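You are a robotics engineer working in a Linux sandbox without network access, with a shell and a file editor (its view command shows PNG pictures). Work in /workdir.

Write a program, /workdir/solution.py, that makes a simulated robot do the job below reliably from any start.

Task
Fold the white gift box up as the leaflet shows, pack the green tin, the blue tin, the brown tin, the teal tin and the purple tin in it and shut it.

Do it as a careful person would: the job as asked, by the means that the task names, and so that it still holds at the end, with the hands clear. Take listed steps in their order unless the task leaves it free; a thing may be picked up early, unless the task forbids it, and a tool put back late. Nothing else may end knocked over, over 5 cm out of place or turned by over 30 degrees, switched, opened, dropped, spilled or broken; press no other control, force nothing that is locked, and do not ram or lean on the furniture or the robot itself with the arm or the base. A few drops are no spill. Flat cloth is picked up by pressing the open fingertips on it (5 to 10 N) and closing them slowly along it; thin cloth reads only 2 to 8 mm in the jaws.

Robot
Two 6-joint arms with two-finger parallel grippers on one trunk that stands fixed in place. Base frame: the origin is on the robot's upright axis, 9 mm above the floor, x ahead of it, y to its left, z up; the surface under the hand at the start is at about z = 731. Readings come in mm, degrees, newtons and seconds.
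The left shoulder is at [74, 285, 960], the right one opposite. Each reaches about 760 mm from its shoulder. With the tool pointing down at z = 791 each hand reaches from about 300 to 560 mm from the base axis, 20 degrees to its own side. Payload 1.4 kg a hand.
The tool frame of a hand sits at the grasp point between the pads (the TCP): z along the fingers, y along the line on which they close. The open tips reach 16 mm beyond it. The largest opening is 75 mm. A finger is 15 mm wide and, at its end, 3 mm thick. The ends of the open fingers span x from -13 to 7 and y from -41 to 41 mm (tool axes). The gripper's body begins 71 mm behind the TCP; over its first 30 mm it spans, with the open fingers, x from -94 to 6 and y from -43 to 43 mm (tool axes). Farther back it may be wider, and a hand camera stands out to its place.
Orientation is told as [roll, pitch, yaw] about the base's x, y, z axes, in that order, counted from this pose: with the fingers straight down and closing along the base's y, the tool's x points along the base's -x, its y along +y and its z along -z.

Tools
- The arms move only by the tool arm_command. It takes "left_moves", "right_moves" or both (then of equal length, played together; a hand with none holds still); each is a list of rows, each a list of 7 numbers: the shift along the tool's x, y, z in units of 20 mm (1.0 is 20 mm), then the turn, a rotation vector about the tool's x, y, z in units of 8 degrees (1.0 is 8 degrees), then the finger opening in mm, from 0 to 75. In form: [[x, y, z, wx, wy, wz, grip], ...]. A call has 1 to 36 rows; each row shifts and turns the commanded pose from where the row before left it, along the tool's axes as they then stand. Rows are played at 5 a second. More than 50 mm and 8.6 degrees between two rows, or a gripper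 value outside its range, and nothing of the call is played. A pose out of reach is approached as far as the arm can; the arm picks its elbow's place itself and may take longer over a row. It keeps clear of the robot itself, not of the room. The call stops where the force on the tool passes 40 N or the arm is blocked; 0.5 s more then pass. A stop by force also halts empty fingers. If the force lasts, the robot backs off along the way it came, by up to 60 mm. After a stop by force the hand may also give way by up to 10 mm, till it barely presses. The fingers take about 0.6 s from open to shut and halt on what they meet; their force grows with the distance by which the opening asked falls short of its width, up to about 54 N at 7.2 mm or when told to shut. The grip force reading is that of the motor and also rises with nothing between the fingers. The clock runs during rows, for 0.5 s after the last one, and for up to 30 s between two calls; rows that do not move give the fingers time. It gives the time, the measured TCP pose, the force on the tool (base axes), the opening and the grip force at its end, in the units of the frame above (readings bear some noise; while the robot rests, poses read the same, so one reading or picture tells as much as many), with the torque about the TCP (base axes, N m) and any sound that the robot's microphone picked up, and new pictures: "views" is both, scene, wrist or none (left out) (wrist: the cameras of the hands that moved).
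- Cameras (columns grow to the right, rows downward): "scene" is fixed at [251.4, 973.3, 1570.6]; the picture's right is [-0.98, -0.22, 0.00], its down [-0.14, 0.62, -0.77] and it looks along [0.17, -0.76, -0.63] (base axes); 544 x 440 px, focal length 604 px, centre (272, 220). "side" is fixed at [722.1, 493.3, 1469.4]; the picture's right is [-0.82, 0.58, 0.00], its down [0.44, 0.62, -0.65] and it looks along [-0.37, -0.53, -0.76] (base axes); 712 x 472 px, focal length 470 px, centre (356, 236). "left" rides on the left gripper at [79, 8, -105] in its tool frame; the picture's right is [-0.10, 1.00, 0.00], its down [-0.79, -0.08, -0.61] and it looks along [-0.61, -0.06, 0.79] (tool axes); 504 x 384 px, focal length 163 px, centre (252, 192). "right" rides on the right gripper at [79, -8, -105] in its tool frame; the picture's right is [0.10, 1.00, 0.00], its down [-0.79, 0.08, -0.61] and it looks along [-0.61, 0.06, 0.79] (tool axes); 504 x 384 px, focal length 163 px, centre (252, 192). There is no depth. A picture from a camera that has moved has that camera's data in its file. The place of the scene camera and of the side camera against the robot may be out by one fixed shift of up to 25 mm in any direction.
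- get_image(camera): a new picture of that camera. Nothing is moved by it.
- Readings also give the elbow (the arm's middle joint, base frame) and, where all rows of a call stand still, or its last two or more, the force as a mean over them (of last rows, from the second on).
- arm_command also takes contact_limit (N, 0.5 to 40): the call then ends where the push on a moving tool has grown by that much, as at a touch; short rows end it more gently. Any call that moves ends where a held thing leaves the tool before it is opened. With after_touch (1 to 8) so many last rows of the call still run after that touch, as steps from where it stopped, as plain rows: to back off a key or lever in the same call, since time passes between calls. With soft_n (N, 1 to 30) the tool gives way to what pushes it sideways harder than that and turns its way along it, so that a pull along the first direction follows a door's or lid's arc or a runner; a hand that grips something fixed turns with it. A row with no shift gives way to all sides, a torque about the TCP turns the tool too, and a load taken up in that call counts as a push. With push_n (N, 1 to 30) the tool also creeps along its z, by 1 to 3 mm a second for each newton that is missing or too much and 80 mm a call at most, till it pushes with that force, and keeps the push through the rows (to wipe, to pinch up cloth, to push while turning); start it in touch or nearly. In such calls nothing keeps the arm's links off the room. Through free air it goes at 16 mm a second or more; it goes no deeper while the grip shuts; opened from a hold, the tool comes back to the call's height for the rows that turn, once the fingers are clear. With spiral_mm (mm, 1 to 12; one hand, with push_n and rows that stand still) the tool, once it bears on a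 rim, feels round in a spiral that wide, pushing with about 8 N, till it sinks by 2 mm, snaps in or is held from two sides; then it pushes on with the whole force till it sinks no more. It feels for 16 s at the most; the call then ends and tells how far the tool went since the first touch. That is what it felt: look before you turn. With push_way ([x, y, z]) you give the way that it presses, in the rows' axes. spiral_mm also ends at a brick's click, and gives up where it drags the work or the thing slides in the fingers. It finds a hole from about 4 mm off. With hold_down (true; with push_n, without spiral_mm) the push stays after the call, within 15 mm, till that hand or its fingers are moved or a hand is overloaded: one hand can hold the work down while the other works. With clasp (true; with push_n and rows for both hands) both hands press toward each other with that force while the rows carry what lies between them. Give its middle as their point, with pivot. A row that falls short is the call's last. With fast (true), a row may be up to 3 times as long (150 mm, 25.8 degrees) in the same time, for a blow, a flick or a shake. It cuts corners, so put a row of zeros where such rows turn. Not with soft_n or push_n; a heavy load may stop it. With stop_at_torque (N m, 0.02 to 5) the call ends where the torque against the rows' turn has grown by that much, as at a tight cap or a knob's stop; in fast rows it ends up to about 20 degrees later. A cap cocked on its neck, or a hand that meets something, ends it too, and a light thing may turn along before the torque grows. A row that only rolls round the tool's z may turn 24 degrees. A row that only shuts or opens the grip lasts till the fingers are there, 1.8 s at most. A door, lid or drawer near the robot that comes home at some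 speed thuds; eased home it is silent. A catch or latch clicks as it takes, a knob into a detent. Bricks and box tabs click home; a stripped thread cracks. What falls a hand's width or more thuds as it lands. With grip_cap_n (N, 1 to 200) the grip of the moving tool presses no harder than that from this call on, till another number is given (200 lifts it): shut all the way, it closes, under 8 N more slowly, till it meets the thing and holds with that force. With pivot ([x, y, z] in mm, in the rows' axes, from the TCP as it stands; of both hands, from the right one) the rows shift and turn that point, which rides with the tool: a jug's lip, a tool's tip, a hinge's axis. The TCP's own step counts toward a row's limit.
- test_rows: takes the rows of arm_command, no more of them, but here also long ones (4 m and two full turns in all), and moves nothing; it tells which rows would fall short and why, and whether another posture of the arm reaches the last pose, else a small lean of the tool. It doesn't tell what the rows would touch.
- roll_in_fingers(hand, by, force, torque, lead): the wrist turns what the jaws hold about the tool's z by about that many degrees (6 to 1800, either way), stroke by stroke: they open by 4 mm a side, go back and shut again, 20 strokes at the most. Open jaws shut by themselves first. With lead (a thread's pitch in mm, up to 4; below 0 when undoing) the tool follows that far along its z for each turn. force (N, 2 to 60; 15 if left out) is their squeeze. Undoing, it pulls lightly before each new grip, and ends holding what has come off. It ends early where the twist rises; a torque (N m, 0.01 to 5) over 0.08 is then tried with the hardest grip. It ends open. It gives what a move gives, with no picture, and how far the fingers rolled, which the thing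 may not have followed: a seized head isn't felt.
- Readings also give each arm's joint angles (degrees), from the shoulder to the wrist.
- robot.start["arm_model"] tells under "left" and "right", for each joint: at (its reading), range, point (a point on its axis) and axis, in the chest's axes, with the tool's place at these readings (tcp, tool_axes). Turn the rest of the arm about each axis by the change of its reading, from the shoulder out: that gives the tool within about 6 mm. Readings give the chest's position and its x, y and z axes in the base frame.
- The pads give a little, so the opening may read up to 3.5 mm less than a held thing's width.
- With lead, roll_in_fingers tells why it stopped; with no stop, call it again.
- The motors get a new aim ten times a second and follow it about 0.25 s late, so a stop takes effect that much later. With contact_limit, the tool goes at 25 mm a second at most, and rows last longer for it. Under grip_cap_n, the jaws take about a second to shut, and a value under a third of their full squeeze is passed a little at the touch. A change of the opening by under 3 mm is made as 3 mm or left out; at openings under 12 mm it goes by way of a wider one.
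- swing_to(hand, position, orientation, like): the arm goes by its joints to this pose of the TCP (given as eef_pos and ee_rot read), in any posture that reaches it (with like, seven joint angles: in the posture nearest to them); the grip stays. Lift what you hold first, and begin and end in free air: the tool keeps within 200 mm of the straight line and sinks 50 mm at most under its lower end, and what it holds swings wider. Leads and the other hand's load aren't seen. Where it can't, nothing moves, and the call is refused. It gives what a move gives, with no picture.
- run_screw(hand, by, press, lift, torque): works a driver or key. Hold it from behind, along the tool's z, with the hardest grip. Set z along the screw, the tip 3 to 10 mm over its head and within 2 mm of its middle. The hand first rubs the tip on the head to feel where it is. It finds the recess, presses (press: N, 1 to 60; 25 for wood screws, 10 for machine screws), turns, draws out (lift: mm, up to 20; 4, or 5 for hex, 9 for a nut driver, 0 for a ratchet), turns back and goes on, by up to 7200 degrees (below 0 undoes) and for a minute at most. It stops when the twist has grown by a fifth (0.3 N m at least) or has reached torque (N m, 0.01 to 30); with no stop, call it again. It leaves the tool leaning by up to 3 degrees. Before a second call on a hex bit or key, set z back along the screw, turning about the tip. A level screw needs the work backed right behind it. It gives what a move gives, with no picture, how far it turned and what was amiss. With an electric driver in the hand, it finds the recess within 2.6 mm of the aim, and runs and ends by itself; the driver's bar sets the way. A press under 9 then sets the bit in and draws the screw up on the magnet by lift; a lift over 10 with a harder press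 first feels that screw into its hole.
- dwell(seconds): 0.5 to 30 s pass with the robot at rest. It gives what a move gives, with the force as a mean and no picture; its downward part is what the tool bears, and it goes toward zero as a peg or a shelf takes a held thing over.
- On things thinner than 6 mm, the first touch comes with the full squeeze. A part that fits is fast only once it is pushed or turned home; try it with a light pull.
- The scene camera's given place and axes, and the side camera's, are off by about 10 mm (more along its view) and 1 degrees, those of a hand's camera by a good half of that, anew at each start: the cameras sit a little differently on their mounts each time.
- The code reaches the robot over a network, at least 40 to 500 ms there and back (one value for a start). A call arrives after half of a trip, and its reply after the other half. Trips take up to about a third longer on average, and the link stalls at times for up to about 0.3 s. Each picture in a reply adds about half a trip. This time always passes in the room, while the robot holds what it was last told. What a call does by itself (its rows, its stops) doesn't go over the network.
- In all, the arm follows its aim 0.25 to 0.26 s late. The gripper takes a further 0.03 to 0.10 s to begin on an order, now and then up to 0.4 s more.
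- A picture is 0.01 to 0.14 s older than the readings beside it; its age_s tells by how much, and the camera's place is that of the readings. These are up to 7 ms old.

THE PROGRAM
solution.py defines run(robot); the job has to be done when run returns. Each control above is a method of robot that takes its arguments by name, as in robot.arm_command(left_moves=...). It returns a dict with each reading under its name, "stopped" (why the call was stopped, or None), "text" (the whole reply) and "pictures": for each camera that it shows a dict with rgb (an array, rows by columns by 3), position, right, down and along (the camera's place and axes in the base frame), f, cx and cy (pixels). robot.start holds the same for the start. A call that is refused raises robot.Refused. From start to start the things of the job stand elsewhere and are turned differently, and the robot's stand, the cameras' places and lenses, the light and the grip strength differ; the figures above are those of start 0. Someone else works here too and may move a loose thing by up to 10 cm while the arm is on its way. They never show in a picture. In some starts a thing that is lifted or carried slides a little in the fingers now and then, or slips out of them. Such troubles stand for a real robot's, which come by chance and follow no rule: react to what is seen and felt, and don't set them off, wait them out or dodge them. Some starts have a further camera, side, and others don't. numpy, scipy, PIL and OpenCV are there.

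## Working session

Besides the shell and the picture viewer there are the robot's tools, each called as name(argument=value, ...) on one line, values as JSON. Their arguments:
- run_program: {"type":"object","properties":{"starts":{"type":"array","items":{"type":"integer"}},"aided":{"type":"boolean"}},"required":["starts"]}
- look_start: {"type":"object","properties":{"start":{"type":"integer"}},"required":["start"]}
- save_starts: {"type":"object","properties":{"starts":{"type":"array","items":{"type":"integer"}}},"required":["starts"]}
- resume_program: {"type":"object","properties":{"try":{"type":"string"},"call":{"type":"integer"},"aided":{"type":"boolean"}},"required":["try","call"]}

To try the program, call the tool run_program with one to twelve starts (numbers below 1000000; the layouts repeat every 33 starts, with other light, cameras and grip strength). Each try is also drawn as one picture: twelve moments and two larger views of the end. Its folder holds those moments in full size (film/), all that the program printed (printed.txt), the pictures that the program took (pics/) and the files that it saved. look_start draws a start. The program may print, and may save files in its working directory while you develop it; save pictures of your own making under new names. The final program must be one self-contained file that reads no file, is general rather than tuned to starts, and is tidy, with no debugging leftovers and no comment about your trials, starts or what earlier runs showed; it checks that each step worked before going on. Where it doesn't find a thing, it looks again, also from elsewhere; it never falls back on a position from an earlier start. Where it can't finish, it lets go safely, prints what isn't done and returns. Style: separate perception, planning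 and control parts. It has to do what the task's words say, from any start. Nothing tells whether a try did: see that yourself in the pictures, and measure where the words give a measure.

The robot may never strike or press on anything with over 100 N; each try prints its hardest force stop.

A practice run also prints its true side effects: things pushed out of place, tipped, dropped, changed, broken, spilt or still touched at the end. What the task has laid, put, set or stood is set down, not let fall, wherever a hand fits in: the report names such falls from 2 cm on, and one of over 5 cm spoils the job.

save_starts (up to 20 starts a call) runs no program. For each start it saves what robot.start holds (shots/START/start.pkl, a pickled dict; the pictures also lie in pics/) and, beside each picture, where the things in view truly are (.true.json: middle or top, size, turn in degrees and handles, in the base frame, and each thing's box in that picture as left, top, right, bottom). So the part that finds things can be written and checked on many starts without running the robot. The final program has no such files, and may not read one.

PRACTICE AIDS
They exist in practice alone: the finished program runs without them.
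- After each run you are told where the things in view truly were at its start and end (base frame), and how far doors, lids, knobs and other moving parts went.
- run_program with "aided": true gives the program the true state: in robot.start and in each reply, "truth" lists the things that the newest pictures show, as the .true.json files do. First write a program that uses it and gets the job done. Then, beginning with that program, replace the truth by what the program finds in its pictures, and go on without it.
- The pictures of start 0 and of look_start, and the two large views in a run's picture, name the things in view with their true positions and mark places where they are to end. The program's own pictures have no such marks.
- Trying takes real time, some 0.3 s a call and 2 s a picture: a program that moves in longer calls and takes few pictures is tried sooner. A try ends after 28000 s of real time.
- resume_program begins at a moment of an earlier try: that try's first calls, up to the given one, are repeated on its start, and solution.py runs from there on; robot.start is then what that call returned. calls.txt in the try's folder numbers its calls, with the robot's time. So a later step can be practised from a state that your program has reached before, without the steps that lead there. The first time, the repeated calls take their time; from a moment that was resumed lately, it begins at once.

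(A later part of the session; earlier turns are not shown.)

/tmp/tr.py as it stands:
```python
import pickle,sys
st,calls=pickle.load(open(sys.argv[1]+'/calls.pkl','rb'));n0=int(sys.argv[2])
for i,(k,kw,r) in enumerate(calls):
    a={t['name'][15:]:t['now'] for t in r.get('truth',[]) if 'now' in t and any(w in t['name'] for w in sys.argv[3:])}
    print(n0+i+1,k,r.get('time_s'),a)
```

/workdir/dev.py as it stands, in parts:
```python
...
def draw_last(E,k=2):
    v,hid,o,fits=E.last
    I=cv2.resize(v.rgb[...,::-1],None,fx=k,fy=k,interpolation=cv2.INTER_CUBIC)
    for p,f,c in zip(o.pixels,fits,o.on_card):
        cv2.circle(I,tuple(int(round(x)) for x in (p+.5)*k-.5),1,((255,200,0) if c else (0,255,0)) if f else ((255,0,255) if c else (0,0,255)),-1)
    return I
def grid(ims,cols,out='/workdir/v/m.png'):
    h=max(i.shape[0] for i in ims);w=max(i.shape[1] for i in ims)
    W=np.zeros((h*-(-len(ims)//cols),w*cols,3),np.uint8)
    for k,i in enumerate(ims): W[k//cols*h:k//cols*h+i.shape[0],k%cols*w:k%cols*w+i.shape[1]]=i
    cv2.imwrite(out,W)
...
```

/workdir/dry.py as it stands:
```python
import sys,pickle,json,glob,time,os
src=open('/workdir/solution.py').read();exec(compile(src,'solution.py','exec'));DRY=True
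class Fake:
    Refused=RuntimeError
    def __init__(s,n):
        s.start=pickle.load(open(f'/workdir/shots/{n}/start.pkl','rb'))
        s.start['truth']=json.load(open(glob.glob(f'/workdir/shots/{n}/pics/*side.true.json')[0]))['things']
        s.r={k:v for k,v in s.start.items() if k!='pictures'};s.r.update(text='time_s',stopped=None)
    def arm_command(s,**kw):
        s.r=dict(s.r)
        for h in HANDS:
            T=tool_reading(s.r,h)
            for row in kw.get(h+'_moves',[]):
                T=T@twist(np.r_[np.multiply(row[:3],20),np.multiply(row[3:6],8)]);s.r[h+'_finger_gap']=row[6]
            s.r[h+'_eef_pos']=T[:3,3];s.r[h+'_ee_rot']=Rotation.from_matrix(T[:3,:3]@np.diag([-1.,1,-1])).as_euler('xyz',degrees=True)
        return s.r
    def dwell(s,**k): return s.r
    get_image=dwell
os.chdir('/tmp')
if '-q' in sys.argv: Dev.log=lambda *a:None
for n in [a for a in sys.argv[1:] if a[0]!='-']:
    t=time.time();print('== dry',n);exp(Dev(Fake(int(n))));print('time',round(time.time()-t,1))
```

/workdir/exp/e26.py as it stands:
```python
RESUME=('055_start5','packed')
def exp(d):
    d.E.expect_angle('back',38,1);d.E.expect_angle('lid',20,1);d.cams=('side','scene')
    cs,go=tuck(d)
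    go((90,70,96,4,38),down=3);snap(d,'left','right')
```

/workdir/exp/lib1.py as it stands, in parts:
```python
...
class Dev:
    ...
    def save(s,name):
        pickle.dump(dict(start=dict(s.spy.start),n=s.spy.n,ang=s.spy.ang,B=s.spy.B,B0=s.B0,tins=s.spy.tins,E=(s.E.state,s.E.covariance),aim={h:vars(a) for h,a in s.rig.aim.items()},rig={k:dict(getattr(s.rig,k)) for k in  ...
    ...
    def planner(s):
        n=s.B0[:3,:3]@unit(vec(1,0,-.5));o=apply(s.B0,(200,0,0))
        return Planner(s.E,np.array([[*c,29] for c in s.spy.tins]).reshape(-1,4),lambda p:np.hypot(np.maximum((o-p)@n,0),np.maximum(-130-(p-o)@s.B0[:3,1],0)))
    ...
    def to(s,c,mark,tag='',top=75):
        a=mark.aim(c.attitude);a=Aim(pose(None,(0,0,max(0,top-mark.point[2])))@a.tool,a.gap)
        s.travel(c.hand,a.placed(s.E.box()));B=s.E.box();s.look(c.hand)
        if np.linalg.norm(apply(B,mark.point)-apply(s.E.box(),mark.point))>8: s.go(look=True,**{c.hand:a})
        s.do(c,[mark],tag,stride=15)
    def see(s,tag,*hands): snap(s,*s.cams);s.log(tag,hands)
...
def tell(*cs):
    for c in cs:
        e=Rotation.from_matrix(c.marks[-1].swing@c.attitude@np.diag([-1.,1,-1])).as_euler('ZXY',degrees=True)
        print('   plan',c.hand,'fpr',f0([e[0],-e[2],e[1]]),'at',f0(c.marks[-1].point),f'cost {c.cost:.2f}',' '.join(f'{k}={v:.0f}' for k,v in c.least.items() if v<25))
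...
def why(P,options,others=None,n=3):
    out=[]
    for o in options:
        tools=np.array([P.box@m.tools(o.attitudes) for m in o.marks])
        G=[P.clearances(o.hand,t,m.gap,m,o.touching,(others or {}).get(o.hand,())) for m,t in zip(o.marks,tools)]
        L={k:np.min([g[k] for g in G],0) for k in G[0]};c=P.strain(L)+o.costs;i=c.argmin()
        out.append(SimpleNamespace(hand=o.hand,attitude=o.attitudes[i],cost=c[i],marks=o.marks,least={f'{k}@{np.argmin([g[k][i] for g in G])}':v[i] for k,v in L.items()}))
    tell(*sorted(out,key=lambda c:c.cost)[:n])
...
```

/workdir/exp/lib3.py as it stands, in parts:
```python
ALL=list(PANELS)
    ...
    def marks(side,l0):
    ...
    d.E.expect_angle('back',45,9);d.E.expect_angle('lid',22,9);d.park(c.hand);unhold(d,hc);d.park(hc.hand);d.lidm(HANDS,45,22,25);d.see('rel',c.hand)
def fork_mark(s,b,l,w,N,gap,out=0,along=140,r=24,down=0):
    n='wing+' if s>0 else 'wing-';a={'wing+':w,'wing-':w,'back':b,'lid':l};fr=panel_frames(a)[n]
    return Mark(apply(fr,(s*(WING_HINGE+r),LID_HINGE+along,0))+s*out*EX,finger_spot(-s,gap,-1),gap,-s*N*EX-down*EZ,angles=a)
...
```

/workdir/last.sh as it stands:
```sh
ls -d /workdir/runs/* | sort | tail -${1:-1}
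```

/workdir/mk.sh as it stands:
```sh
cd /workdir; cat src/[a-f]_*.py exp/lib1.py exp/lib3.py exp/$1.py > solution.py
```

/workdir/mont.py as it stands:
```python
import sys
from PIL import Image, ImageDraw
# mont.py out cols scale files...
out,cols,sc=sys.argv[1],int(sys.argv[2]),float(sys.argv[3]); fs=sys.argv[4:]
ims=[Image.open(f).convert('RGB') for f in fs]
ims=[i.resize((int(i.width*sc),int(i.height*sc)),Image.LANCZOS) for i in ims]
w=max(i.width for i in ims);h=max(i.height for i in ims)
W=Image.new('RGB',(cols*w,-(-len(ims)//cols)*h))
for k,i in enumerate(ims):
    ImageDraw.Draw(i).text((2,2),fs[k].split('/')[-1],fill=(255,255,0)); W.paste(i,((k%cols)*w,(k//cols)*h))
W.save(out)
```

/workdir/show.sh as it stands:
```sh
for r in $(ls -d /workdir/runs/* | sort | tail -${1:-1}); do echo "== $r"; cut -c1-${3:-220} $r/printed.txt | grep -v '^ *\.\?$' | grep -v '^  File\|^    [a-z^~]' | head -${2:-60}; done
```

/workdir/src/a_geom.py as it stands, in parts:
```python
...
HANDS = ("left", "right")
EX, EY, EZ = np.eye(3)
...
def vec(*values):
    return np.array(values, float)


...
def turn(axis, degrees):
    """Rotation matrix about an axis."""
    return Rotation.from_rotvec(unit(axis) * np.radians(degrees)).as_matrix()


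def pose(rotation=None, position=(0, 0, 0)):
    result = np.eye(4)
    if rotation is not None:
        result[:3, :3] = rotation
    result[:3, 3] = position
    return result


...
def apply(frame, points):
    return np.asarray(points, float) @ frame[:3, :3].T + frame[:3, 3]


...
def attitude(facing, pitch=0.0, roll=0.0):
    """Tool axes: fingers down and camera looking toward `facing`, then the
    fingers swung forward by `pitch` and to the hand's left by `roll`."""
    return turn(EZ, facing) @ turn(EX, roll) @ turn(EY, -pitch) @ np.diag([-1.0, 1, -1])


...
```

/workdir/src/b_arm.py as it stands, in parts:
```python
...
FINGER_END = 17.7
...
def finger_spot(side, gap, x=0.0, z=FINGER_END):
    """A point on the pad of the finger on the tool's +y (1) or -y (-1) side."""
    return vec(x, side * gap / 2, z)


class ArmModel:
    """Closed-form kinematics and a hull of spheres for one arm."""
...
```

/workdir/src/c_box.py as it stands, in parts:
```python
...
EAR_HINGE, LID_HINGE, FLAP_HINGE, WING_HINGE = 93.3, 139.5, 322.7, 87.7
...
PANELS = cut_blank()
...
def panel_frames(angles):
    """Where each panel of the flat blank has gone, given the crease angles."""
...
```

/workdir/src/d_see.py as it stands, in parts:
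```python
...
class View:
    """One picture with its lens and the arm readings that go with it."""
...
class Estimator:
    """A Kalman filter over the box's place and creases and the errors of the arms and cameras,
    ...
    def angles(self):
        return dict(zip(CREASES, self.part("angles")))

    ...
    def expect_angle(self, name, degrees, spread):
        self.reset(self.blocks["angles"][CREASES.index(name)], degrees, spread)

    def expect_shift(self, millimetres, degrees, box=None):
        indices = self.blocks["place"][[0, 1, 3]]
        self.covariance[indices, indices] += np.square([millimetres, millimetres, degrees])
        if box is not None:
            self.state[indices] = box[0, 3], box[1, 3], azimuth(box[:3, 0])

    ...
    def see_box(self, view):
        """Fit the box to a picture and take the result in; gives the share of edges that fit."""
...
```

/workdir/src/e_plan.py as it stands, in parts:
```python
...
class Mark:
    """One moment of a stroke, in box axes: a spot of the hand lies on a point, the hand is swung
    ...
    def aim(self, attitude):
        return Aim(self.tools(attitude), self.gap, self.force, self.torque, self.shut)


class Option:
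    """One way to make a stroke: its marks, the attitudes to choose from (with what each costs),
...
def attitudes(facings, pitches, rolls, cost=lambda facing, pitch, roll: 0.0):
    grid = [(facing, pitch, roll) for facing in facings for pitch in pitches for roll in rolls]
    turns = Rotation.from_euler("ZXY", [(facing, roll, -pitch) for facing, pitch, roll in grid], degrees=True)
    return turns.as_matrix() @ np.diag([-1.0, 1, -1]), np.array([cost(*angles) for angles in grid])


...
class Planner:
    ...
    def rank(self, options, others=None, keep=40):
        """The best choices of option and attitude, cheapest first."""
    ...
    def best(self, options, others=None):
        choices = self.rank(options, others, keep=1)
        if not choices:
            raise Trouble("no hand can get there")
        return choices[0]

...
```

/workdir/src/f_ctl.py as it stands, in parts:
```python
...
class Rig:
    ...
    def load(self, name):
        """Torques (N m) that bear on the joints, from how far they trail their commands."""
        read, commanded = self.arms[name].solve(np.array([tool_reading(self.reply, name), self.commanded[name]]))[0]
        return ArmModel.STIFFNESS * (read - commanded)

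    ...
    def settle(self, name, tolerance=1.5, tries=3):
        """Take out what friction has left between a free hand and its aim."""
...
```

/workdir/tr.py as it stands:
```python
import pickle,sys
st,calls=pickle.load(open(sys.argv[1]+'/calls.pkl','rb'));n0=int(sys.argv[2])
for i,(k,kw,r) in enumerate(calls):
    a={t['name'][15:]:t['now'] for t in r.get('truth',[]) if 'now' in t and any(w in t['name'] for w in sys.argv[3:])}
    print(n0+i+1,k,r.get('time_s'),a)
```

View /workdir/v/m.png

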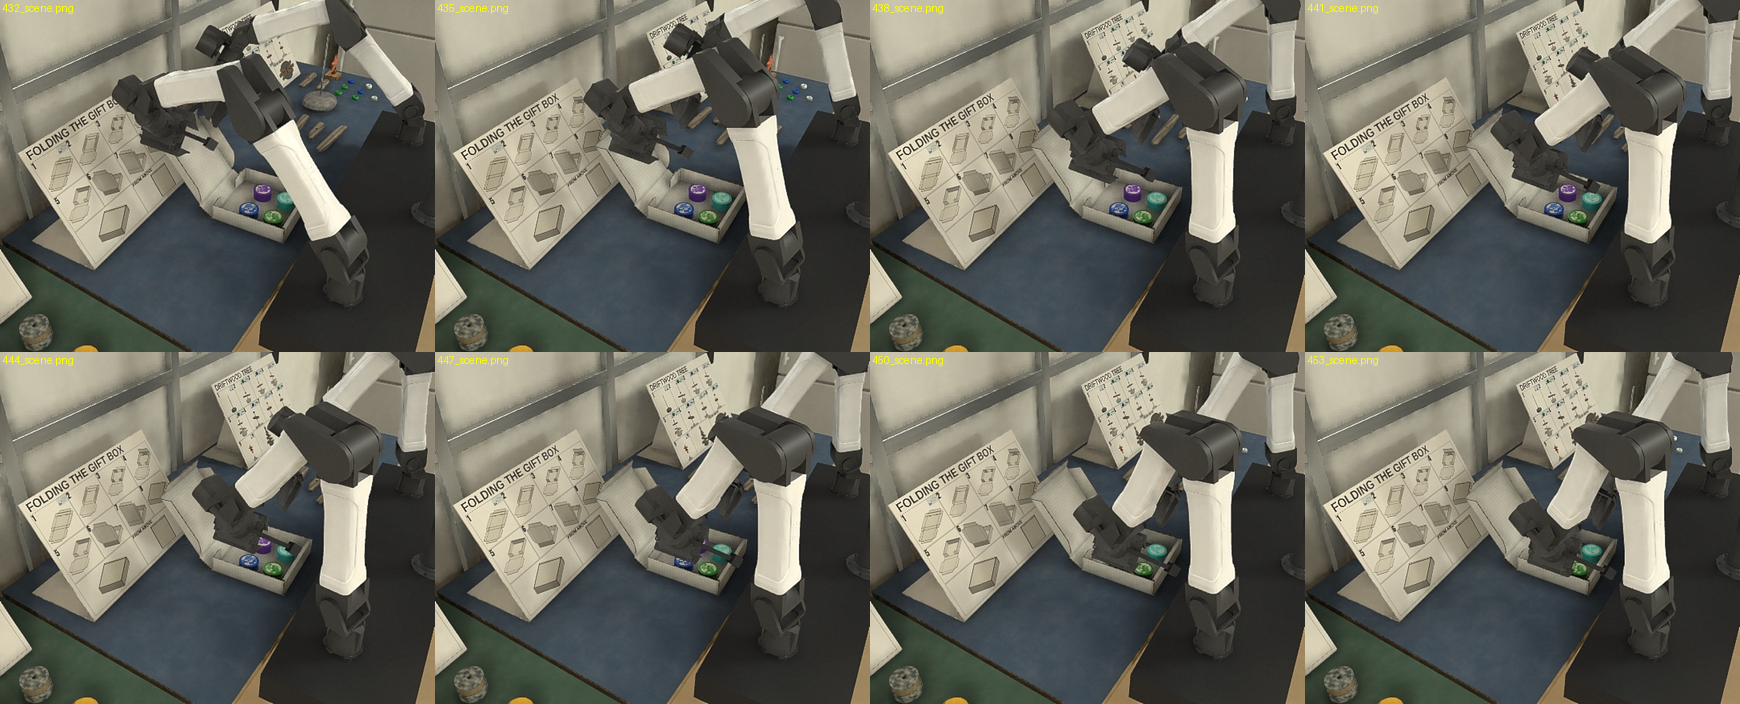

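```bash
cd /workdir && python3 - <<'E'
s=open('exp/lib3.py').read();s=s[:s.index('def fork_mark')]
s+='''def fork_mark(s,b,l,w,N,gap,out=0,along=130,r=19,down=0):
    n='wing+' if s>0 else 'wing-';a={'wing+':w,'wing-':w,'back':b,'lid':l};fr=panel_frames(a)[n]
    return Mark(apply(fr,(s*(WING_HINGE+r),LID_HINGE+along,0))+s*out*EX,finger_spot(-s,gap,6),gap,-s*N*EX-down*EZ,angles=a)
def tuck(d,N=5):
    A=d.E.angles();b0,l0=round(A['back']),round(A['lid'])
    rows=[(b0,l0,74,0,0,25),(b0,l0,74,0,0),(b0,l0,96,N,0),(b0,l0,96,N,0),(50,45,96,N,0),(62,60,96,N,0),(68,65,96,N,0),(76,66,96,N,0),(86,66,96,N,0),(90,70,96,N,0)]
    cs={}
    for h,s in (('left',-1),('right',1)):
        ms=[fork_mark(s,*r) for r in rows]
        o=[Option(h,ms,attitudes([90-12*s],(0,10,20,30),[s*45],lambda f,p,r:(p/40)**2),ALL,s=s)]
        try: cs[h]=d.planner().best(o);tell(cs[h])
        except Trouble: why(d.planner(),o);raise
    for h,c in cs.items(): d.to(c,c.marks[0],top=0);d.rig.settle(h)
    def go(*rs,**k):
        d.go('',stride=12,**{h:[fork_mark(c.s,*r,**k).aim(c.attitude) for r in rs] for h,c in cs.items()});d.see(str(rs[-1][:2]),*HANDS)
    go(rows[1]);go(*[(b0,l0,80,n,0) for n in range(1,N)],*rows[2:4])
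    for r in rows[4:]: go(r);d.save('t%d'%r[0])
    return cs,go
'''
open('exp/lib3.py','w').write(s)
E
sed -i 's/go((90,70,96,4,38)/go((90,70,96,5,0)/' exp/e26.py; ./mk.sh e26; python3 dry.py -q 5 | head -3; python3 - <<'E'
exec(open('/workdir/src/a_geom.py').read())
print(attitude(78,10,45).round(2))
E
```

```text
== dry 5
   plan left fpr [102 -0 -45] at [-87 -32 71] cost 0.03 box=23
   plan right fpr [78 -0 45] at [87 -32 71] cost 0.03 box=23
[[-0.32 -0.69 -0.65]
 [-0.94  0.15  0.31]
 [-0.12  0.71 -0.7 ]]
```

resume_program(try="055_start5", call=358, aided=true)

```text
start 5: the program ran to its end; ended at 955 s after 41 calls; force stops 0; side effects: none; picture: runs/057_start5/film.png
truly, at the start (base frame, mm): white gift box middle [378.0, 47.0, 739.0], turned -2.0 degrees; tin middle [264.0, -175.0, 750.0], turned 125.0 degrees; white gift box inside top [378.0, 49.0, 740.0], turned -2.0 degrees; tin middle [385.0, -234.0, 750.0], turned 14.0 degrees; tin middle [685.0, -129.0, 750.0], turned 140.0 degrees; tin middle [490.0, -208.0, 750.0], turned -169.0 degrees; tin middle [610.0, -216.0, 750.0], turned -102.0 degrees; white gift box left side middle [265.0, 51.0, 739.0], turned to 0.0 degrees (shut 90.0, open 0.0); white gift box left front ear middle [262.0, -69.0, 739.0], turned to 0.0 degrees (shut 90.0, open 0.0); white gift box left back ear middle [269.0, 169.0, 739.0], turned to 0.0 degrees (shut 90.0, open 0.0); white gift box front wall middle [375.0, -71.0, 739.0], turned to -0.0 degrees (shut 90.0, open 0.0); white gift box inner wall middle [373.0, -120.0, 739.0], turned to 0.0 degrees (shut 90.0, open 0.0); white gift box wall top middle [374.0, -96.0, 739.0], turned to 0.0 degrees (shut 90.0, open 0.0); white gift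 box back wall middle [382.0, 166.0, 739.0], turned to -0.0 degrees (shut 90.0, open 0.0); white gift box right side middle [491.0, 44.0, 739.0], turned to 0.0 degrees (shut 90.0, open 0.0); driftwood stick middle [289.0, -392.0, 746.0], turned -97.0 degrees
truly, at the end (base frame, mm): white gift box middle [340.0, 21.0, 739.0], turned -91.0 degrees; tin middle [293.0, 65.0, 753.0], turned 124.0 degrees; white gift box inside top [342.0, 21.0, 740.0], turned -91.0 degrees; tin middle [358.0, 65.0, 753.0], turned 13.0 degrees; tin middle [289.0, -18.0, 753.0], turned -171.0 degrees; tin middle [358.0, -23.0, 753.0], turned -102.0 degrees; white gift box left side middle [342.0, 113.0, 760.0], turned to 89.1 degrees (shut 90.0, open 0.0); white gift box right side middle [339.0, -71.0, 760.0], turned to 88.6 degrees (shut 90.0, open 0.0); white gift box left front ear middle [248.0, 88.0, 761.0], turned to 89.5 degrees (shut 90.0, open 0.0); white gift box right front ear middle [246.0, -42.0, 761.0], turned to 89.5 degrees (shut 90.0, open 0.0); white gift box wall top middle [247.0, 23.0, 782.0], turned to 81.2 degrees (shut 90.0, open 0.0); white gift box inner wall middle [250.0, 23.0, 762.0], turned to 97.7 degrees (shut 90.0, open 0.0); white gift box front wall middle [243.0, 23.0, 760.0], turned to 89.4 degrees (shut 90.0, open 0.0); white gift box right back ear middle [435.0, -48.0, 761.0], turned to 82.6 degrees (shut 90.0, open 0.0); white gift box left back ear middle [437.0, 87.0, 760.0], turned to 83.3 degrees (shut 90.0, open 0.0); white gift box back wall middle [455.0, 20.0, 750.0], turned to 32.8 degrees (shut 90.0, open 0.0)
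truly, parts that move: white gift box left side turns from 90 (shut) to 0 (open) degrees: 0 at the start, 0 to 89.1 on the way, 89.1 at the end; white gift box left front ear turns from 90 (shut) to 0 (open) degrees: 0 at the start, 0 to 89.5 on the way, 89.5 at the end; white gift box left back ear turns from 90 (shut) to 0 (open) degrees: 0 at the start, 0 to 84.2 on the way, 83.3 at the end; white gift box front wall turns from 90 (shut) to 0 (open) degrees: -0 at the start, -0 to 89.4 on the way, 89.4 at the end; white gift box inner wall turns from 90 (shut) to 0 (open) degrees: 0 at the start, 0 to 97.7 on the way, 97.7 at the end; white gift box wall top turns from 90 (shut) to 0 (open) degrees: 0 at the start, 0 to 81.2 on the way, 81.2 at the end; white gift box back wall turns from 90 (shut) to 0 (open) degrees: -0 at the start, -0 to 37.6 on the way, 32.8 at the end; white gift box right side turns from 90 (shut) to 0 (open) degrees: 0 at the start, 0 to 88.6 on the way, 88.6 at the end
                                                                                                                                                                                                                                                                                                                                                                                                                                                                                                                                                                                                                                                                                                                                                                                                                                                                                                                                                                                                                                                                                                                                                                                                                                                                                                                                                                                                                                          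                                                                                                                                                                                                                                                                                                                                                                                                                                                                                                                                                                                                                                                                                                                                                                                                                                                                                                                                                                                                                                                                                                                                                        .
```

```bash
cd /workdir && ./show.sh 1 70 230 | grep -v 'quality\|CKPT'; python3 mont.py v/m.png 3 0.8 $(ls $(./last.sh)/pics/*scene.png)
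```

```text
== /workdir/runs/057_start5
   plan left fpr [102 -0 -45] at [-87 -32 71] cost 0.03 box=23
   plan right fpr [78 -0 45] at [87 -32 71] cost 0.03 box=23
373 (38, 20) | l aim[-96 190 148] at[-96 190 145] F[1 1 -2] g0.0/43 | r aim[96 190 148] at[98 190 146] F[-1 0 -0] g0.0/43 [340 23 739 -90 0] 
376 (38, 20) | l aim[-88 189 148] at[-67 181 148] F[1 1 -4] g0.0/43 | r aim[88 189 148] at[67 180 154] F[-0 -0 -1] g0.0/43 [340 21 739 -91 0] back=33 lid=16
379 (50, 45) | l aim[-88 100 162] at[-67 95 167] F[2 1 -3] g0.0/43 | r aim[88 100 162] at[66 93 174] F[-0 -0 0] g0.0/43 [340 21 739 -91 0] 
382 (62, 60) | l aim[-88 38 140] at[-71 33 145] F[2 0 -2] g0.0/43 | r aim[88 38 140] at[70 33 151] F[-1 -0 0] g0.0/43 [340 21 739 -91 0] 
385 (68, 65) | l aim[-88 16 123] at[-72 12 128] F[3 0 -3] g0.0/43 | r aim[88 16 123] at[70 11 136] F[-1 -0 0] g0.0/42 [340 21 739 -91 0] 
388 (76, 66) | l aim[-88 -1 108] at[-74 -5 114] F[1 0 -2] g0.0/43 | r aim[88 -1 108] at[72 -4 122] F[-0 -0 0] g0.0/43 [340 21 739 -91 0] 
391 (86, 66) | l aim[-88 -18 89] at[-75 -21 95] F[1 1 -2] g0.0/43 | r aim[88 -18 89] at[71 -21 101] F[-1 0 0] g0.0/43 [340 21 739 -91 0] 
394 (90, 70) | l aim[-88 -26 71] at[-77 -29 76] F[1 1 -2] g0.0/43 | r aim[88 -26 71] at[72 -29 82] F[-1 0 0] g0.0/43 [340 21 739 -91 0] 
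397 (90, 70) | l aim[-88 -26 71] at[-82 -32 65] F[1 1 -2] g0.0/43 | r aim[88 -26 71] at[79 -30 70] F[-1 1 1] g0.0/43 [340 21 739 -91 0] 
```

View /workdir/v/m.png

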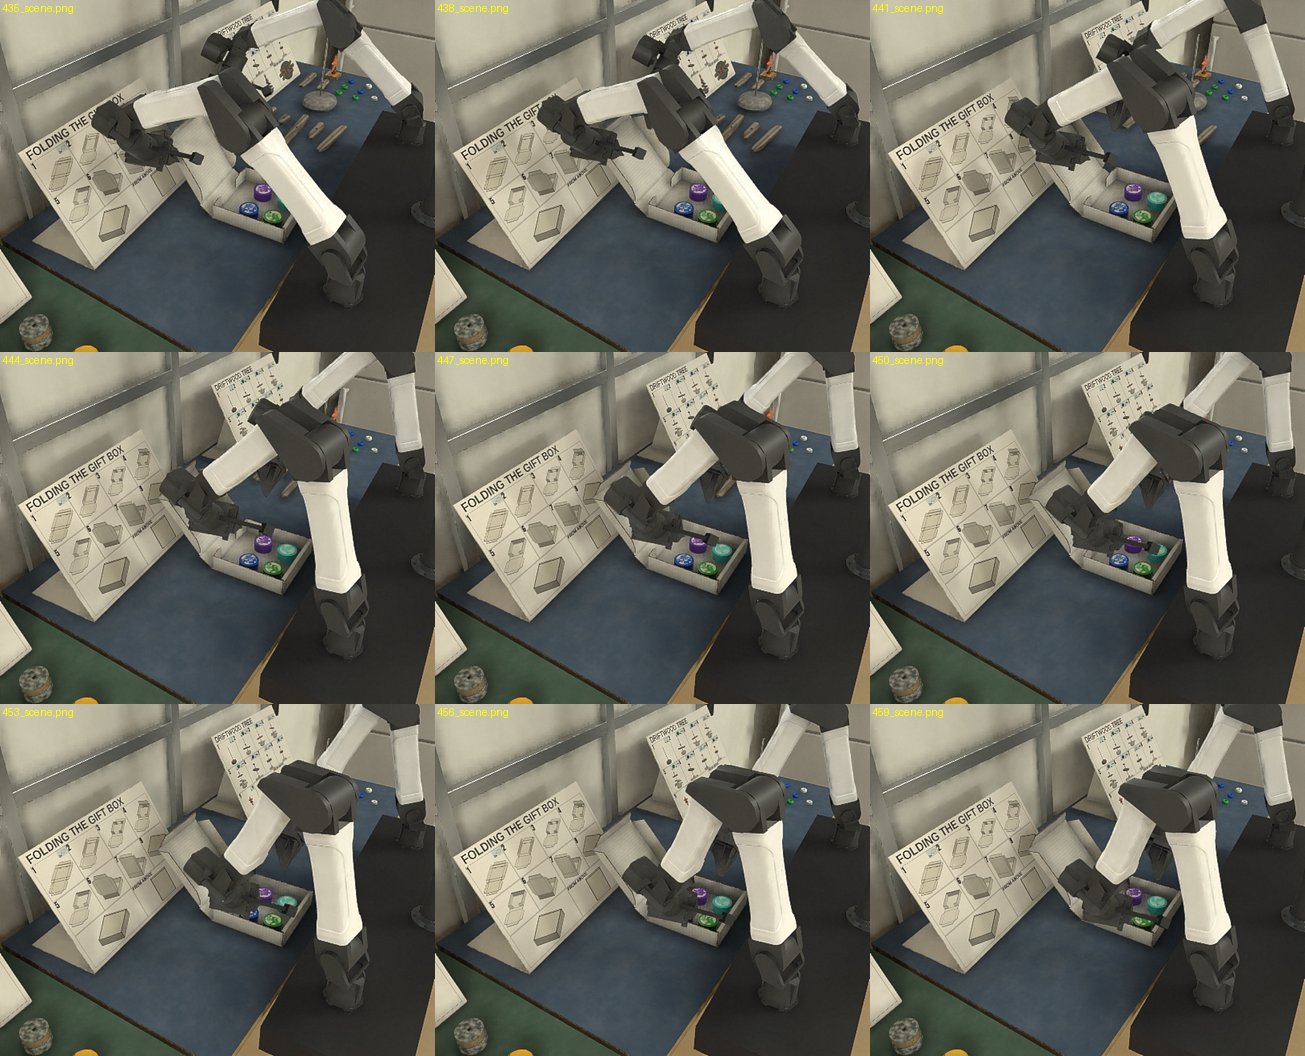

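```bash
cd /workdir && grep quality runs/057_start5/printed.txt; cat > ov.py <<'E'
exec(open('/workdir/dev.py').read())
st,views=pickle.load(open(sys.argv[1]+'/views.pkl','rb'));st=pickle.load(open(sys.argv[1]+'/calls.pkl','rb'))[0]
arms={h:ArmModel(h,st) for h in HANDS};E=Estimator(arms);ims=[]
for i in map(int,sys.argv[2:]):
    n,vd,ang,s0,s1=views[i];v=View(vd['name'],dict(rgb=vd['rgb'],right=vd['stated'][:3,0],down=vd['stated'][:3,1],along=vd['stated'][:3,2],position=vd['stated'][:3,3],f=vd['focal'],cx=vd['centre'][0]+.5,cy=vd['centre'][1]+.5),vd['joints'],vd['gaps'])
    E.state,E.covariance=s0[0].copy(),s0[1].copy();q=E.see_box(v);print(n,v.name,round(q,2),{k:round(x) for k,x in E.angles().items() if k in('back','lid','wing+','wing-','flap')});ims.append(draw_last(E,1.5))
grid(ims,2)
E
python3 ov.py runs/057_start5 0 1; python3 tr.py runs/057_start5 358 'wing' 'back wall' | sed -n '10,20p'
```

```text
360 left 0.88 {'back': 38, 'lid': 20, 'wing+': 76, 'wing-': 77, 'flap': 63}
366 right 0.8 {'back': 37, 'lid': 20, 'wing+': 76, 'wing-': 77, 'flap': 63}
368 arm_command 935.0 {'right lid wing': 73.8, 'left lid wing': 73.9, 'back wall': 37.5}
369 arm_command 935.9 {'right lid wing': 73.8, 'left lid wing': 73.9, 'back wall': 37.5}
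370 arm_command 936.8 {'right lid wing': 73.8, 'left lid wing': 73.9, 'back wall': 37.5}
371 arm_command 938.0 {'left lid wing': 73.9, 'right lid wing': 73.8, 'back wall': 37.6}
372 get_image None {'left lid wing': 73.9, 'right lid wing': 73.8, 'back wall': 37.6}
373 get_image None {'left lid wing': 73.9, 'right lid wing': 73.8, 'back wall': 37.6}
374 arm_command 940.4 {'left lid wing': 74.3, 'right lid wing': 74.1, 'back wall': 32.8}
375 get_image None {'left lid wing': 74.0, 'right lid wing': 73.8, 'back wall': 32.8}
376 get_image None {'left lid wing': 73.9, 'right lid wing': 73.8, 'back wall': 32.8}
377 arm_command 943.2 {'left lid wing': 73.9, 'right lid wing': 73.8, 'back wall': 32.8}
378 get_image None {'left lid wing': 73.9, 'right lid wing': 73.8, 'back wall': 32.8}
```

View /workdir/v/m.png

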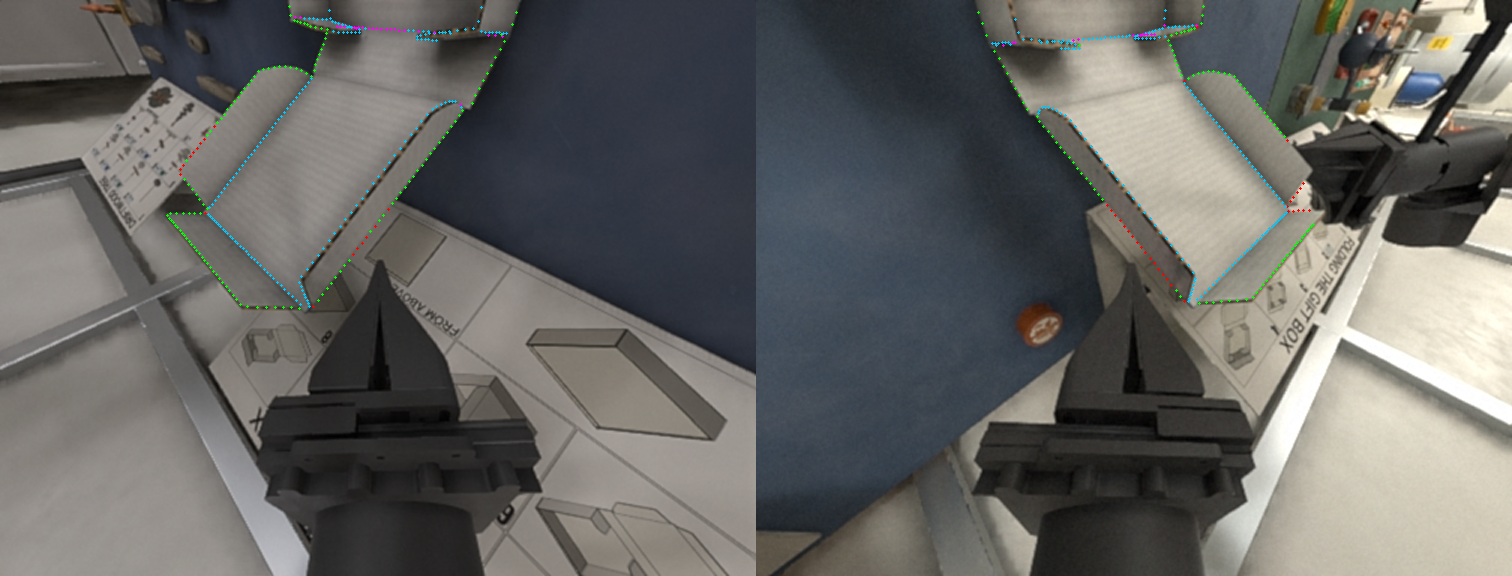

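```bash
cd /workdir && python3 - <<'E'
s=open('exp/lib3.py').read()
s=s.replace("""    go(rows[1]);go(*[(b0,l0,80,n,0) for n in range(1,N)],*rows[2:4])
    for r in rows[4:]: go(r);d.save('t%d'%r[0])
    return cs,go""","    return rows,go")
open('exp/lib3.py','w').write(s)
E
cat > exp/e26.py <<'E'
RESUME=('055_start5','packed')
def exp(d):
    d.E.expect_angle('back',38,1);d.E.expect_angle('lid',20,1);d.cams=('left',)
    rows,go=tuck(d)
    go(rows[1])
    for n in (0,.5,1,1.5,2,3,4): go((38,20,80,n,0))
E
./mk.sh e26; python3 dry.py -q 5 | tail -1
```

```text
time 0.2
```

resume_program(try="055_start5", call=358, aided=true)

```text
start 5: the program ran to its end; ended at 946 s after 28 calls; force stops 0; side effects: glass box right dust is still touched; glass box left dust is still touched; picture: runs/058_start5/film.png
truly, at the start (base frame, mm): white gift box middle [378.0, 47.0, 739.0], turned -2.0 degrees; tin middle [264.0, -175.0, 750.0], turned 125.0 degrees; white gift box inside top [378.0, 49.0, 740.0], turned -2.0 degrees; tin middle [385.0, -234.0, 750.0], turned 14.0 degrees; tin middle [685.0, -129.0, 750.0], turned 140.0 degrees; tin middle [490.0, -208.0, 750.0], turned -169.0 degrees; tin middle [610.0, -216.0, 750.0], turned -102.0 degrees; white gift box left side middle [265.0, 51.0, 739.0], turned to 0.0 degrees (shut 90.0, open 0.0); white gift box left front ear middle [262.0, -69.0, 739.0], turned to 0.0 degrees (shut 90.0, open 0.0); white gift box left back ear middle [269.0, 169.0, 739.0], turned to 0.0 degrees (shut 90.0, open 0.0); white gift box front wall middle [375.0, -71.0, 739.0], turned to -0.0 degrees (shut 90.0, open 0.0); white gift box inner wall middle [373.0, -120.0, 739.0], turned to 0.0 degrees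 (shut 90.0, open 0.0); white gift box wall top middle [374.0, -96.0, 739.0], turned to 0.0 degrees (shut 90.0, open 0.0); white gift box back wall middle [382.0, 166.0, 739.0], turned to -0.0 degrees (shut 90.0, open 0.0); white gift box right side middle [491.0, 44.0, 739.0], turned to 0.0 degrees (shut 90.0, open 0.0); driftwood stick middle [289.0, -392.0, 746.0], turned -97.0 degrees
truly, at the end (base frame, mm): white gift box middle [340.0, 23.0, 739.0], turned -90.0 degrees; tin middle [292.0, 66.0, 753.0], turned 125.0 degrees; white gift box inside top [341.0, 23.0, 740.0], turned -90.0 degrees; tin middle [357.0, 67.0, 753.0], turned 14.0 degrees; tin middle [685.0, -129.0, 750.0], turned 140.0 degrees; tin middle [289.0, -18.0, 753.0], turned -170.0 degrees; tin middle [358.0, -21.0, 753.0], turned -101.0 degrees; white gift box left lid wing middle [506.0, 110.0, 855.0], turned to 91.1 degrees (shut 90.0, open 0.0); white gift box right lid wing middle [506.0, -63.0, 855.0], turned to 92.1 degrees (shut 90.0, open 0.0); white gift box lid flap middle [558.0, 24.0, 936.0], turned to 61.7 degrees (shut 90.0, open 0.0); white gift box lid middle [518.0, 24.0, 843.0], turned to 19.2 degrees (shut 90.0, open 0.0); white gift box left back ear middle [435.0, 91.0, 760.0], turned to 84.4 degrees (shut 90.0, open 0.0); white gift box right back ear middle [436.0, -44.0, 761.0], turned to 83.8 degrees (shut 90.0, open 0.0); leaflet middle [673.0, 189.0, 870.0], turned -90.0 degrees; white gift box back wall middle [453.0, 24.0, 752.0], turned to 38.7 degrees (shut 90.0, open 0.0); white gift box left side middle [339.0, 115.0, 760.0], turned to 89.1 degrees (shut 90.0, open 0.0)
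truly, parts that move: white gift box left side turns from 90 (shut) to 0 (open) degrees: 0 at the start, 0 to 89.1 on the way, 89.1 at the end; white gift box left front ear turns from 90 (shut) to 0 (open) degrees: 0 at the start, 0 to 0 on the way, 0 at the end; white gift box left back ear turns from 90 (shut) to 0 (open) degrees: 0 at the start, 0 to 84.4 on the way, 84.4 at the end; white gift box front wall turns from 90 (shut) to 0 (open) degrees: -0 at the start, -0 to -0 on the way, -0 at the end; white gift box inner wall turns from 90 (shut) to 0 (open) degrees: 0 at the start, 0 to 0 on the way, 0 at the end; white gift box wall top turns from 90 (shut) to 0 (open) degrees: 0 at the start, 0 to 0 on the way, 0 at the end; white gift box back wall turns from 90 (shut) to 0 (open) degrees: -0 at the start, -0 to 38.7 on the way, 38.7 at the end; white gift box right side turns from 90 (shut) to 0 (open) degrees: 0 at the start, 0 to 88.6 on the way, 88.6 at the end
                                                                                                                                                                                                                                                                                                                                                                                                                                                                                                                                                                                                                                                                                                                                                                                                                                                                                                                                                                                                                                                                                                                                                                                                                                                                                                                                                                                                                                                                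                                                                                                                                                                                                                                                                                                                                                                                                                                                                                                                                                                                                                                                                                                                                                                                                                                                                                                                                                                                                                                                                                                                                  .
```

```bash
cd /workdir && ./show.sh 1 70 230 | grep -v 'quality\|CKPT\|plan'; cat > crop.py <<'E'
import sys
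from PIL import Image, ImageDraw
cols,sc=int(sys.argv[1]),float(sys.argv[2]);box=tuple(map(int,sys.argv[3].split(',')));fs=sys.argv[4:]
ims=[Image.open(f).convert('RGB').crop(box) for f in fs];ims=[i.resize((int(i.width*sc),int(i.height*sc)),Image.LANCZOS) for i in ims];w,h=ims[0].size
W=Image.new('RGB',(cols*w,-(-len(ims)//cols)*h))
for k,i in enumerate(ims): ImageDraw.Draw(i).text((2,2),fs[k].split('/')[-1],fill=(255,255,0)); W.paste(i,((k%cols)*w,(k//cols)*h))
W.save('/workdir/v/m.png')
E
python3 crop.py 4 1.8 150,60,350,230 $(ls $(./last.sh)/pics/*left.png | tail -8)
```

```text
== /workdir/runs/058_start5
372 (38, 20) | l aim[-96 190 148] at[-96 189 144] F[1 1 -2] g0.0/43 | r aim[96 190 148] at[98 189 146] F[-0 0 0] g0.0/43 [340 23 739 -90 0] 
374 (38, 20) | l aim[-94 189 148] at[-96 190 144] F[1 1 -2] g0.0/43 | r aim[94 189 148] at[98 190 147] F[0 -0 1] g0.0/43 [340 23 739 -90 0] 
376 (38, 20) | l aim[-94 189 148] at[-96 190 144] F[0 1 -2] g0.0/43 | r aim[94 189 148] at[98 190 146] F[0 0 0] g0.0/43 [340 23 739 -90 0] 
378 (38, 20) | l aim[-94 189 148] at[-96 190 144] F[0 1 -2] g0.0/43 | r aim[94 189 148] at[98 190 146] F[1 1 -0] g0.0/43 [340 23 739 -90 0] wing+=75
380 (38, 20) | l aim[-94 189 148] at[-96 189 144] F[-1 0 -2] g0.0/43 | r aim[94 189 148] at[97 189 146] F[1 0 -0] g0.0/43 [340 23 739 -90 0] wing-=76 wing+=78
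382 (38, 20) | l aim[-94 189 148] at[-96 189 144] F[-1 1 -2] g0.0/43 | r aim[94 189 148] at[96 189 146] F[1 1 -0] g0.0/43 [340 23 739 -90 0] wing-=78 wing+=81
384 (38, 20) | l aim[-94 189 148] at[-92 189 145] F[-1 1 -3] g0.0/43 | r aim[94 189 148] at[94 188 147] F[2 0 -1] g0.0/43 [340 23 739 -90 0] wing-=84 wing+=86
386 (38, 20) | l aim[-94 189 148] at[-90 187 145] F[-2 1 -3] g0.0/43 | r aim[94 189 148] at[93 187 147] F[3 0 -1] g0.0/43 [340 23 739 -90 0] wing-=91 wing+=92
```

View /workdir/v/m.png

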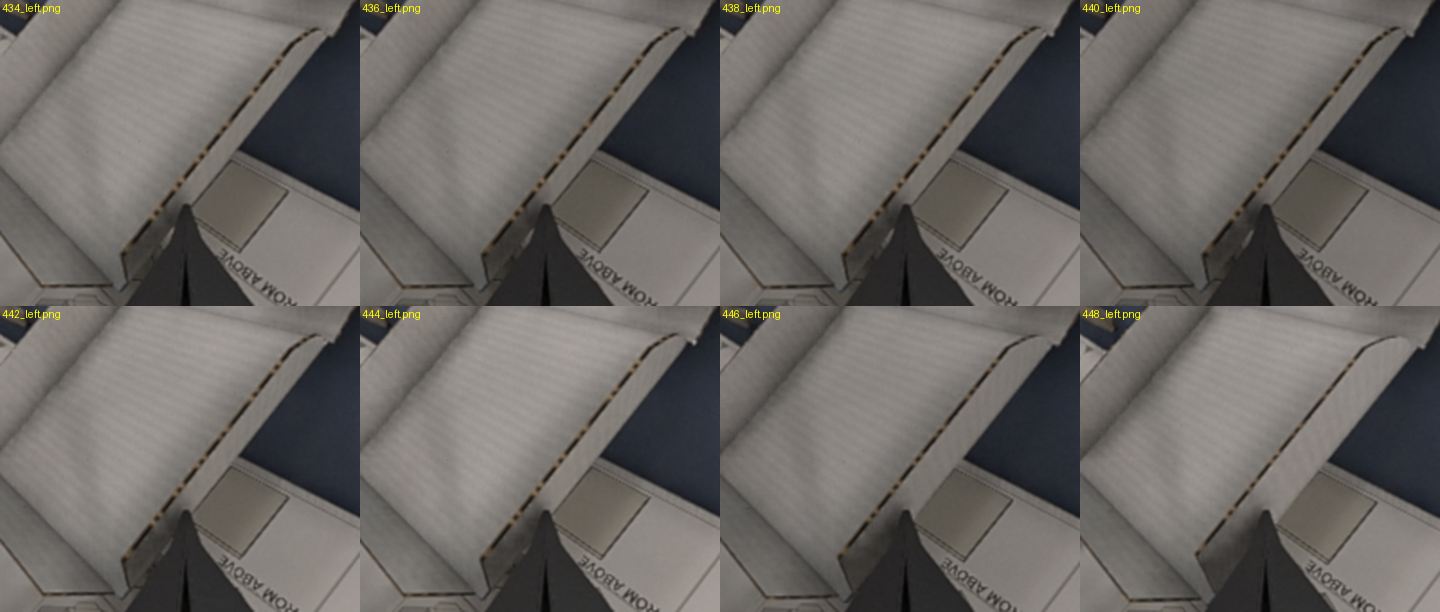

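```bash
cd /workdir && cat >> exp/lib3.py <<'E'
def wtw(name,b,l,phi,s,r=18,gap=3,out=0,M=0,lag=0):
    pn=PANELS[name];a={name:phi,'back':b,'lid':l};fr=panel_frames(a)[name];p=vec(np.sign(pn.hinge[0])*(WING_HINGE+r),LID_HINGE+s,1.5)
    return Mark(apply(panel_frames({**a,name:phi-lag})[name],p),(0,0,FINGER_END+out),gap,swing=fr[:3,:3],angles={**a,name:phi-lag},shut=gap==3,torque=M*fr[:3,:3]@pn.axis)
def watt(name,ks=range(10,121,10)):
    pn=PANELS[name];o=np.cross(EZ,pn.axis);out=[]
    for k in ks:
        z=-(np.cos(np.radians(k))*EY+np.sin(np.radians(k))*o)
        out+=[np.column_stack([np.cross(side*EZ,z),side*EZ,z]) for side in (1,-1)]
    return np.array(out),np.zeros(len(out))
def wopts(name,b,l,goal,dgs=(0,15,30),p0s=(0,25,50)):
    return [Option(h,[wtw(name,b,l,p0,s,gap=60,out=40,lag=p0),wtw(name,b,l,p0,s,gap=60,lag=p0)]+[wtw(name,b+.4*g,l+.6*g,p,s) for p,g in zip(np.linspace(p0,goal,5),np.linspace(0,dg,5))]+[wtw(name,b,l,95,s,gap=24,out=45)],watt(name),ALL,p0/100,dg=dg,p0=p0,s=s) for h in HANDS for p0 in p0s for dg in dgs for s in (110,150)]
E
cat > exp/t.py <<'E'
RESUME=('048_start5','back')
def exp(d):
    d.E.expect_angle('back',43,1);d.E.expect_angle('lid',20,1)
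    for x,y,yaw in [(380,y,w) for w in (-90,-60,-30,0,20,40) for y in (-60,40)]:
        d.E.expect_shift(1,1,pose(turn(EZ,yaw),(x,y,0)));o=f'{x} {y} {yaw}: '
        for n in ('wing+','wing-'):
            cs=d.planner().rank(wopts(n,43,20,157),keep=1)
            if not cs: o+=' none |';continue
            c=cs[0];oo=np.cross(EZ,PANELS[n].axis)
            o+=f' {c.hand[0]} c{c.cost:.2f} k{np.degrees(np.arccos(-c.attitude[1,2])):.0f} flip{int(c.attitude[:,0]@(oo-EY)>0)} dg{c.dg} p{c.p0} s{c.s} '+' '.join(f'{k}={v:.0f}' for k,v in c.least.items() if v<12)+' |'
        print(o)
E
./mk.sh t; python3 dry.py -q 5
```

```text
== dry 5
380 -60 -90:  none | none |
380 40 -90:  none | none |
380 -60 -60:  r c6.46 k100 flip1 dg0 p50 s150 reach=5 box=-4 screen=11 | r c5.80 k100 flip1 dg0 p50 s150 box=-4 |
380 40 -60:  none | none |
380 -60 -30:  r c7.78 k110 flip1 dg0 p50 s150 reach=2 box=-5 screen=7 | none |
380 40 -30:  r c7.70 k110 flip1 dg0 p50 s110 reach=8 box=-5 screen=1 | none |
380 -60 0:  none | none |
380 40 0:  none | none |
380 -60 20:  none | none |
380 40 20:  none | none |
380 -60 40:  none | none |
380 40 40:  none | none |
time 5.5
```

```bash
cd /workdir && sed -i "s/angles={\*\*a,name:phi-lag},shut=gap==3,torque=M\*fr/angles={**a,name:phi-lag,'flap':-40},shut=gap==3,torque=M*fr/; s/def wtw(name,b,l,phi,s,r=18/def wtw(name,b,l,phi,s,r=25/" exp/lib3.py && ./mk.sh t; python3 dry.py -q 5
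```

```text
== dry 5
380 -60 -90:  none | none |
380 40 -90:  none | none |
380 -60 -60:  r c3.91 k100 flip1 dg0 p50 s150 reach=4 box=-1 screen=8 | r c3.08 k100 flip1 dg0 p50 s150 box=-1 |
380 40 -60:  none | none |
380 -60 -30:  r c5.48 k110 flip1 dg0 p50 s150 reach=2 box=-2 screen=1 | r c2.71 k60 flip1 dg30 p50 s150 reach=-1 box=4 |
380 40 -30:  r c9.45 k110 flip1 dg0 p50 s110 reach=4 box=-2 screen=-4 | none |
380 -60 0:  none | l c0.56 k20 flip0 dg0 p25 s150 reach=10 box=9 |
380 40 0:  none | l c1.31 k20 flip0 dg0 p50 s150 reach=6 box=9 trunk=11 |
380 -60 20:  l c0.22 k10 flip0 dg15 p0 s150 box=8 | l c0.20 k10 flip0 dg0 p0 s150 box=8 |
380 40 20:  l c0.58 k10 flip0 dg30 p0 s150 reach=5 box=8 | l c0.99 k30 flip0 dg0 p50 s150 reach=8 box=8 |
380 -60 40:  l c0.14 k10 flip0 dg0 p0 s150 box=8 | l c0.52 k10 flip0 dg0 p25 s150 box=8 |
380 40 40:  l c0.16 k10 flip0 dg0 p0 s150 box=8 | l c0.32 k10 flip0 dg15 p0 s150 box=8 |
time 5.6
```

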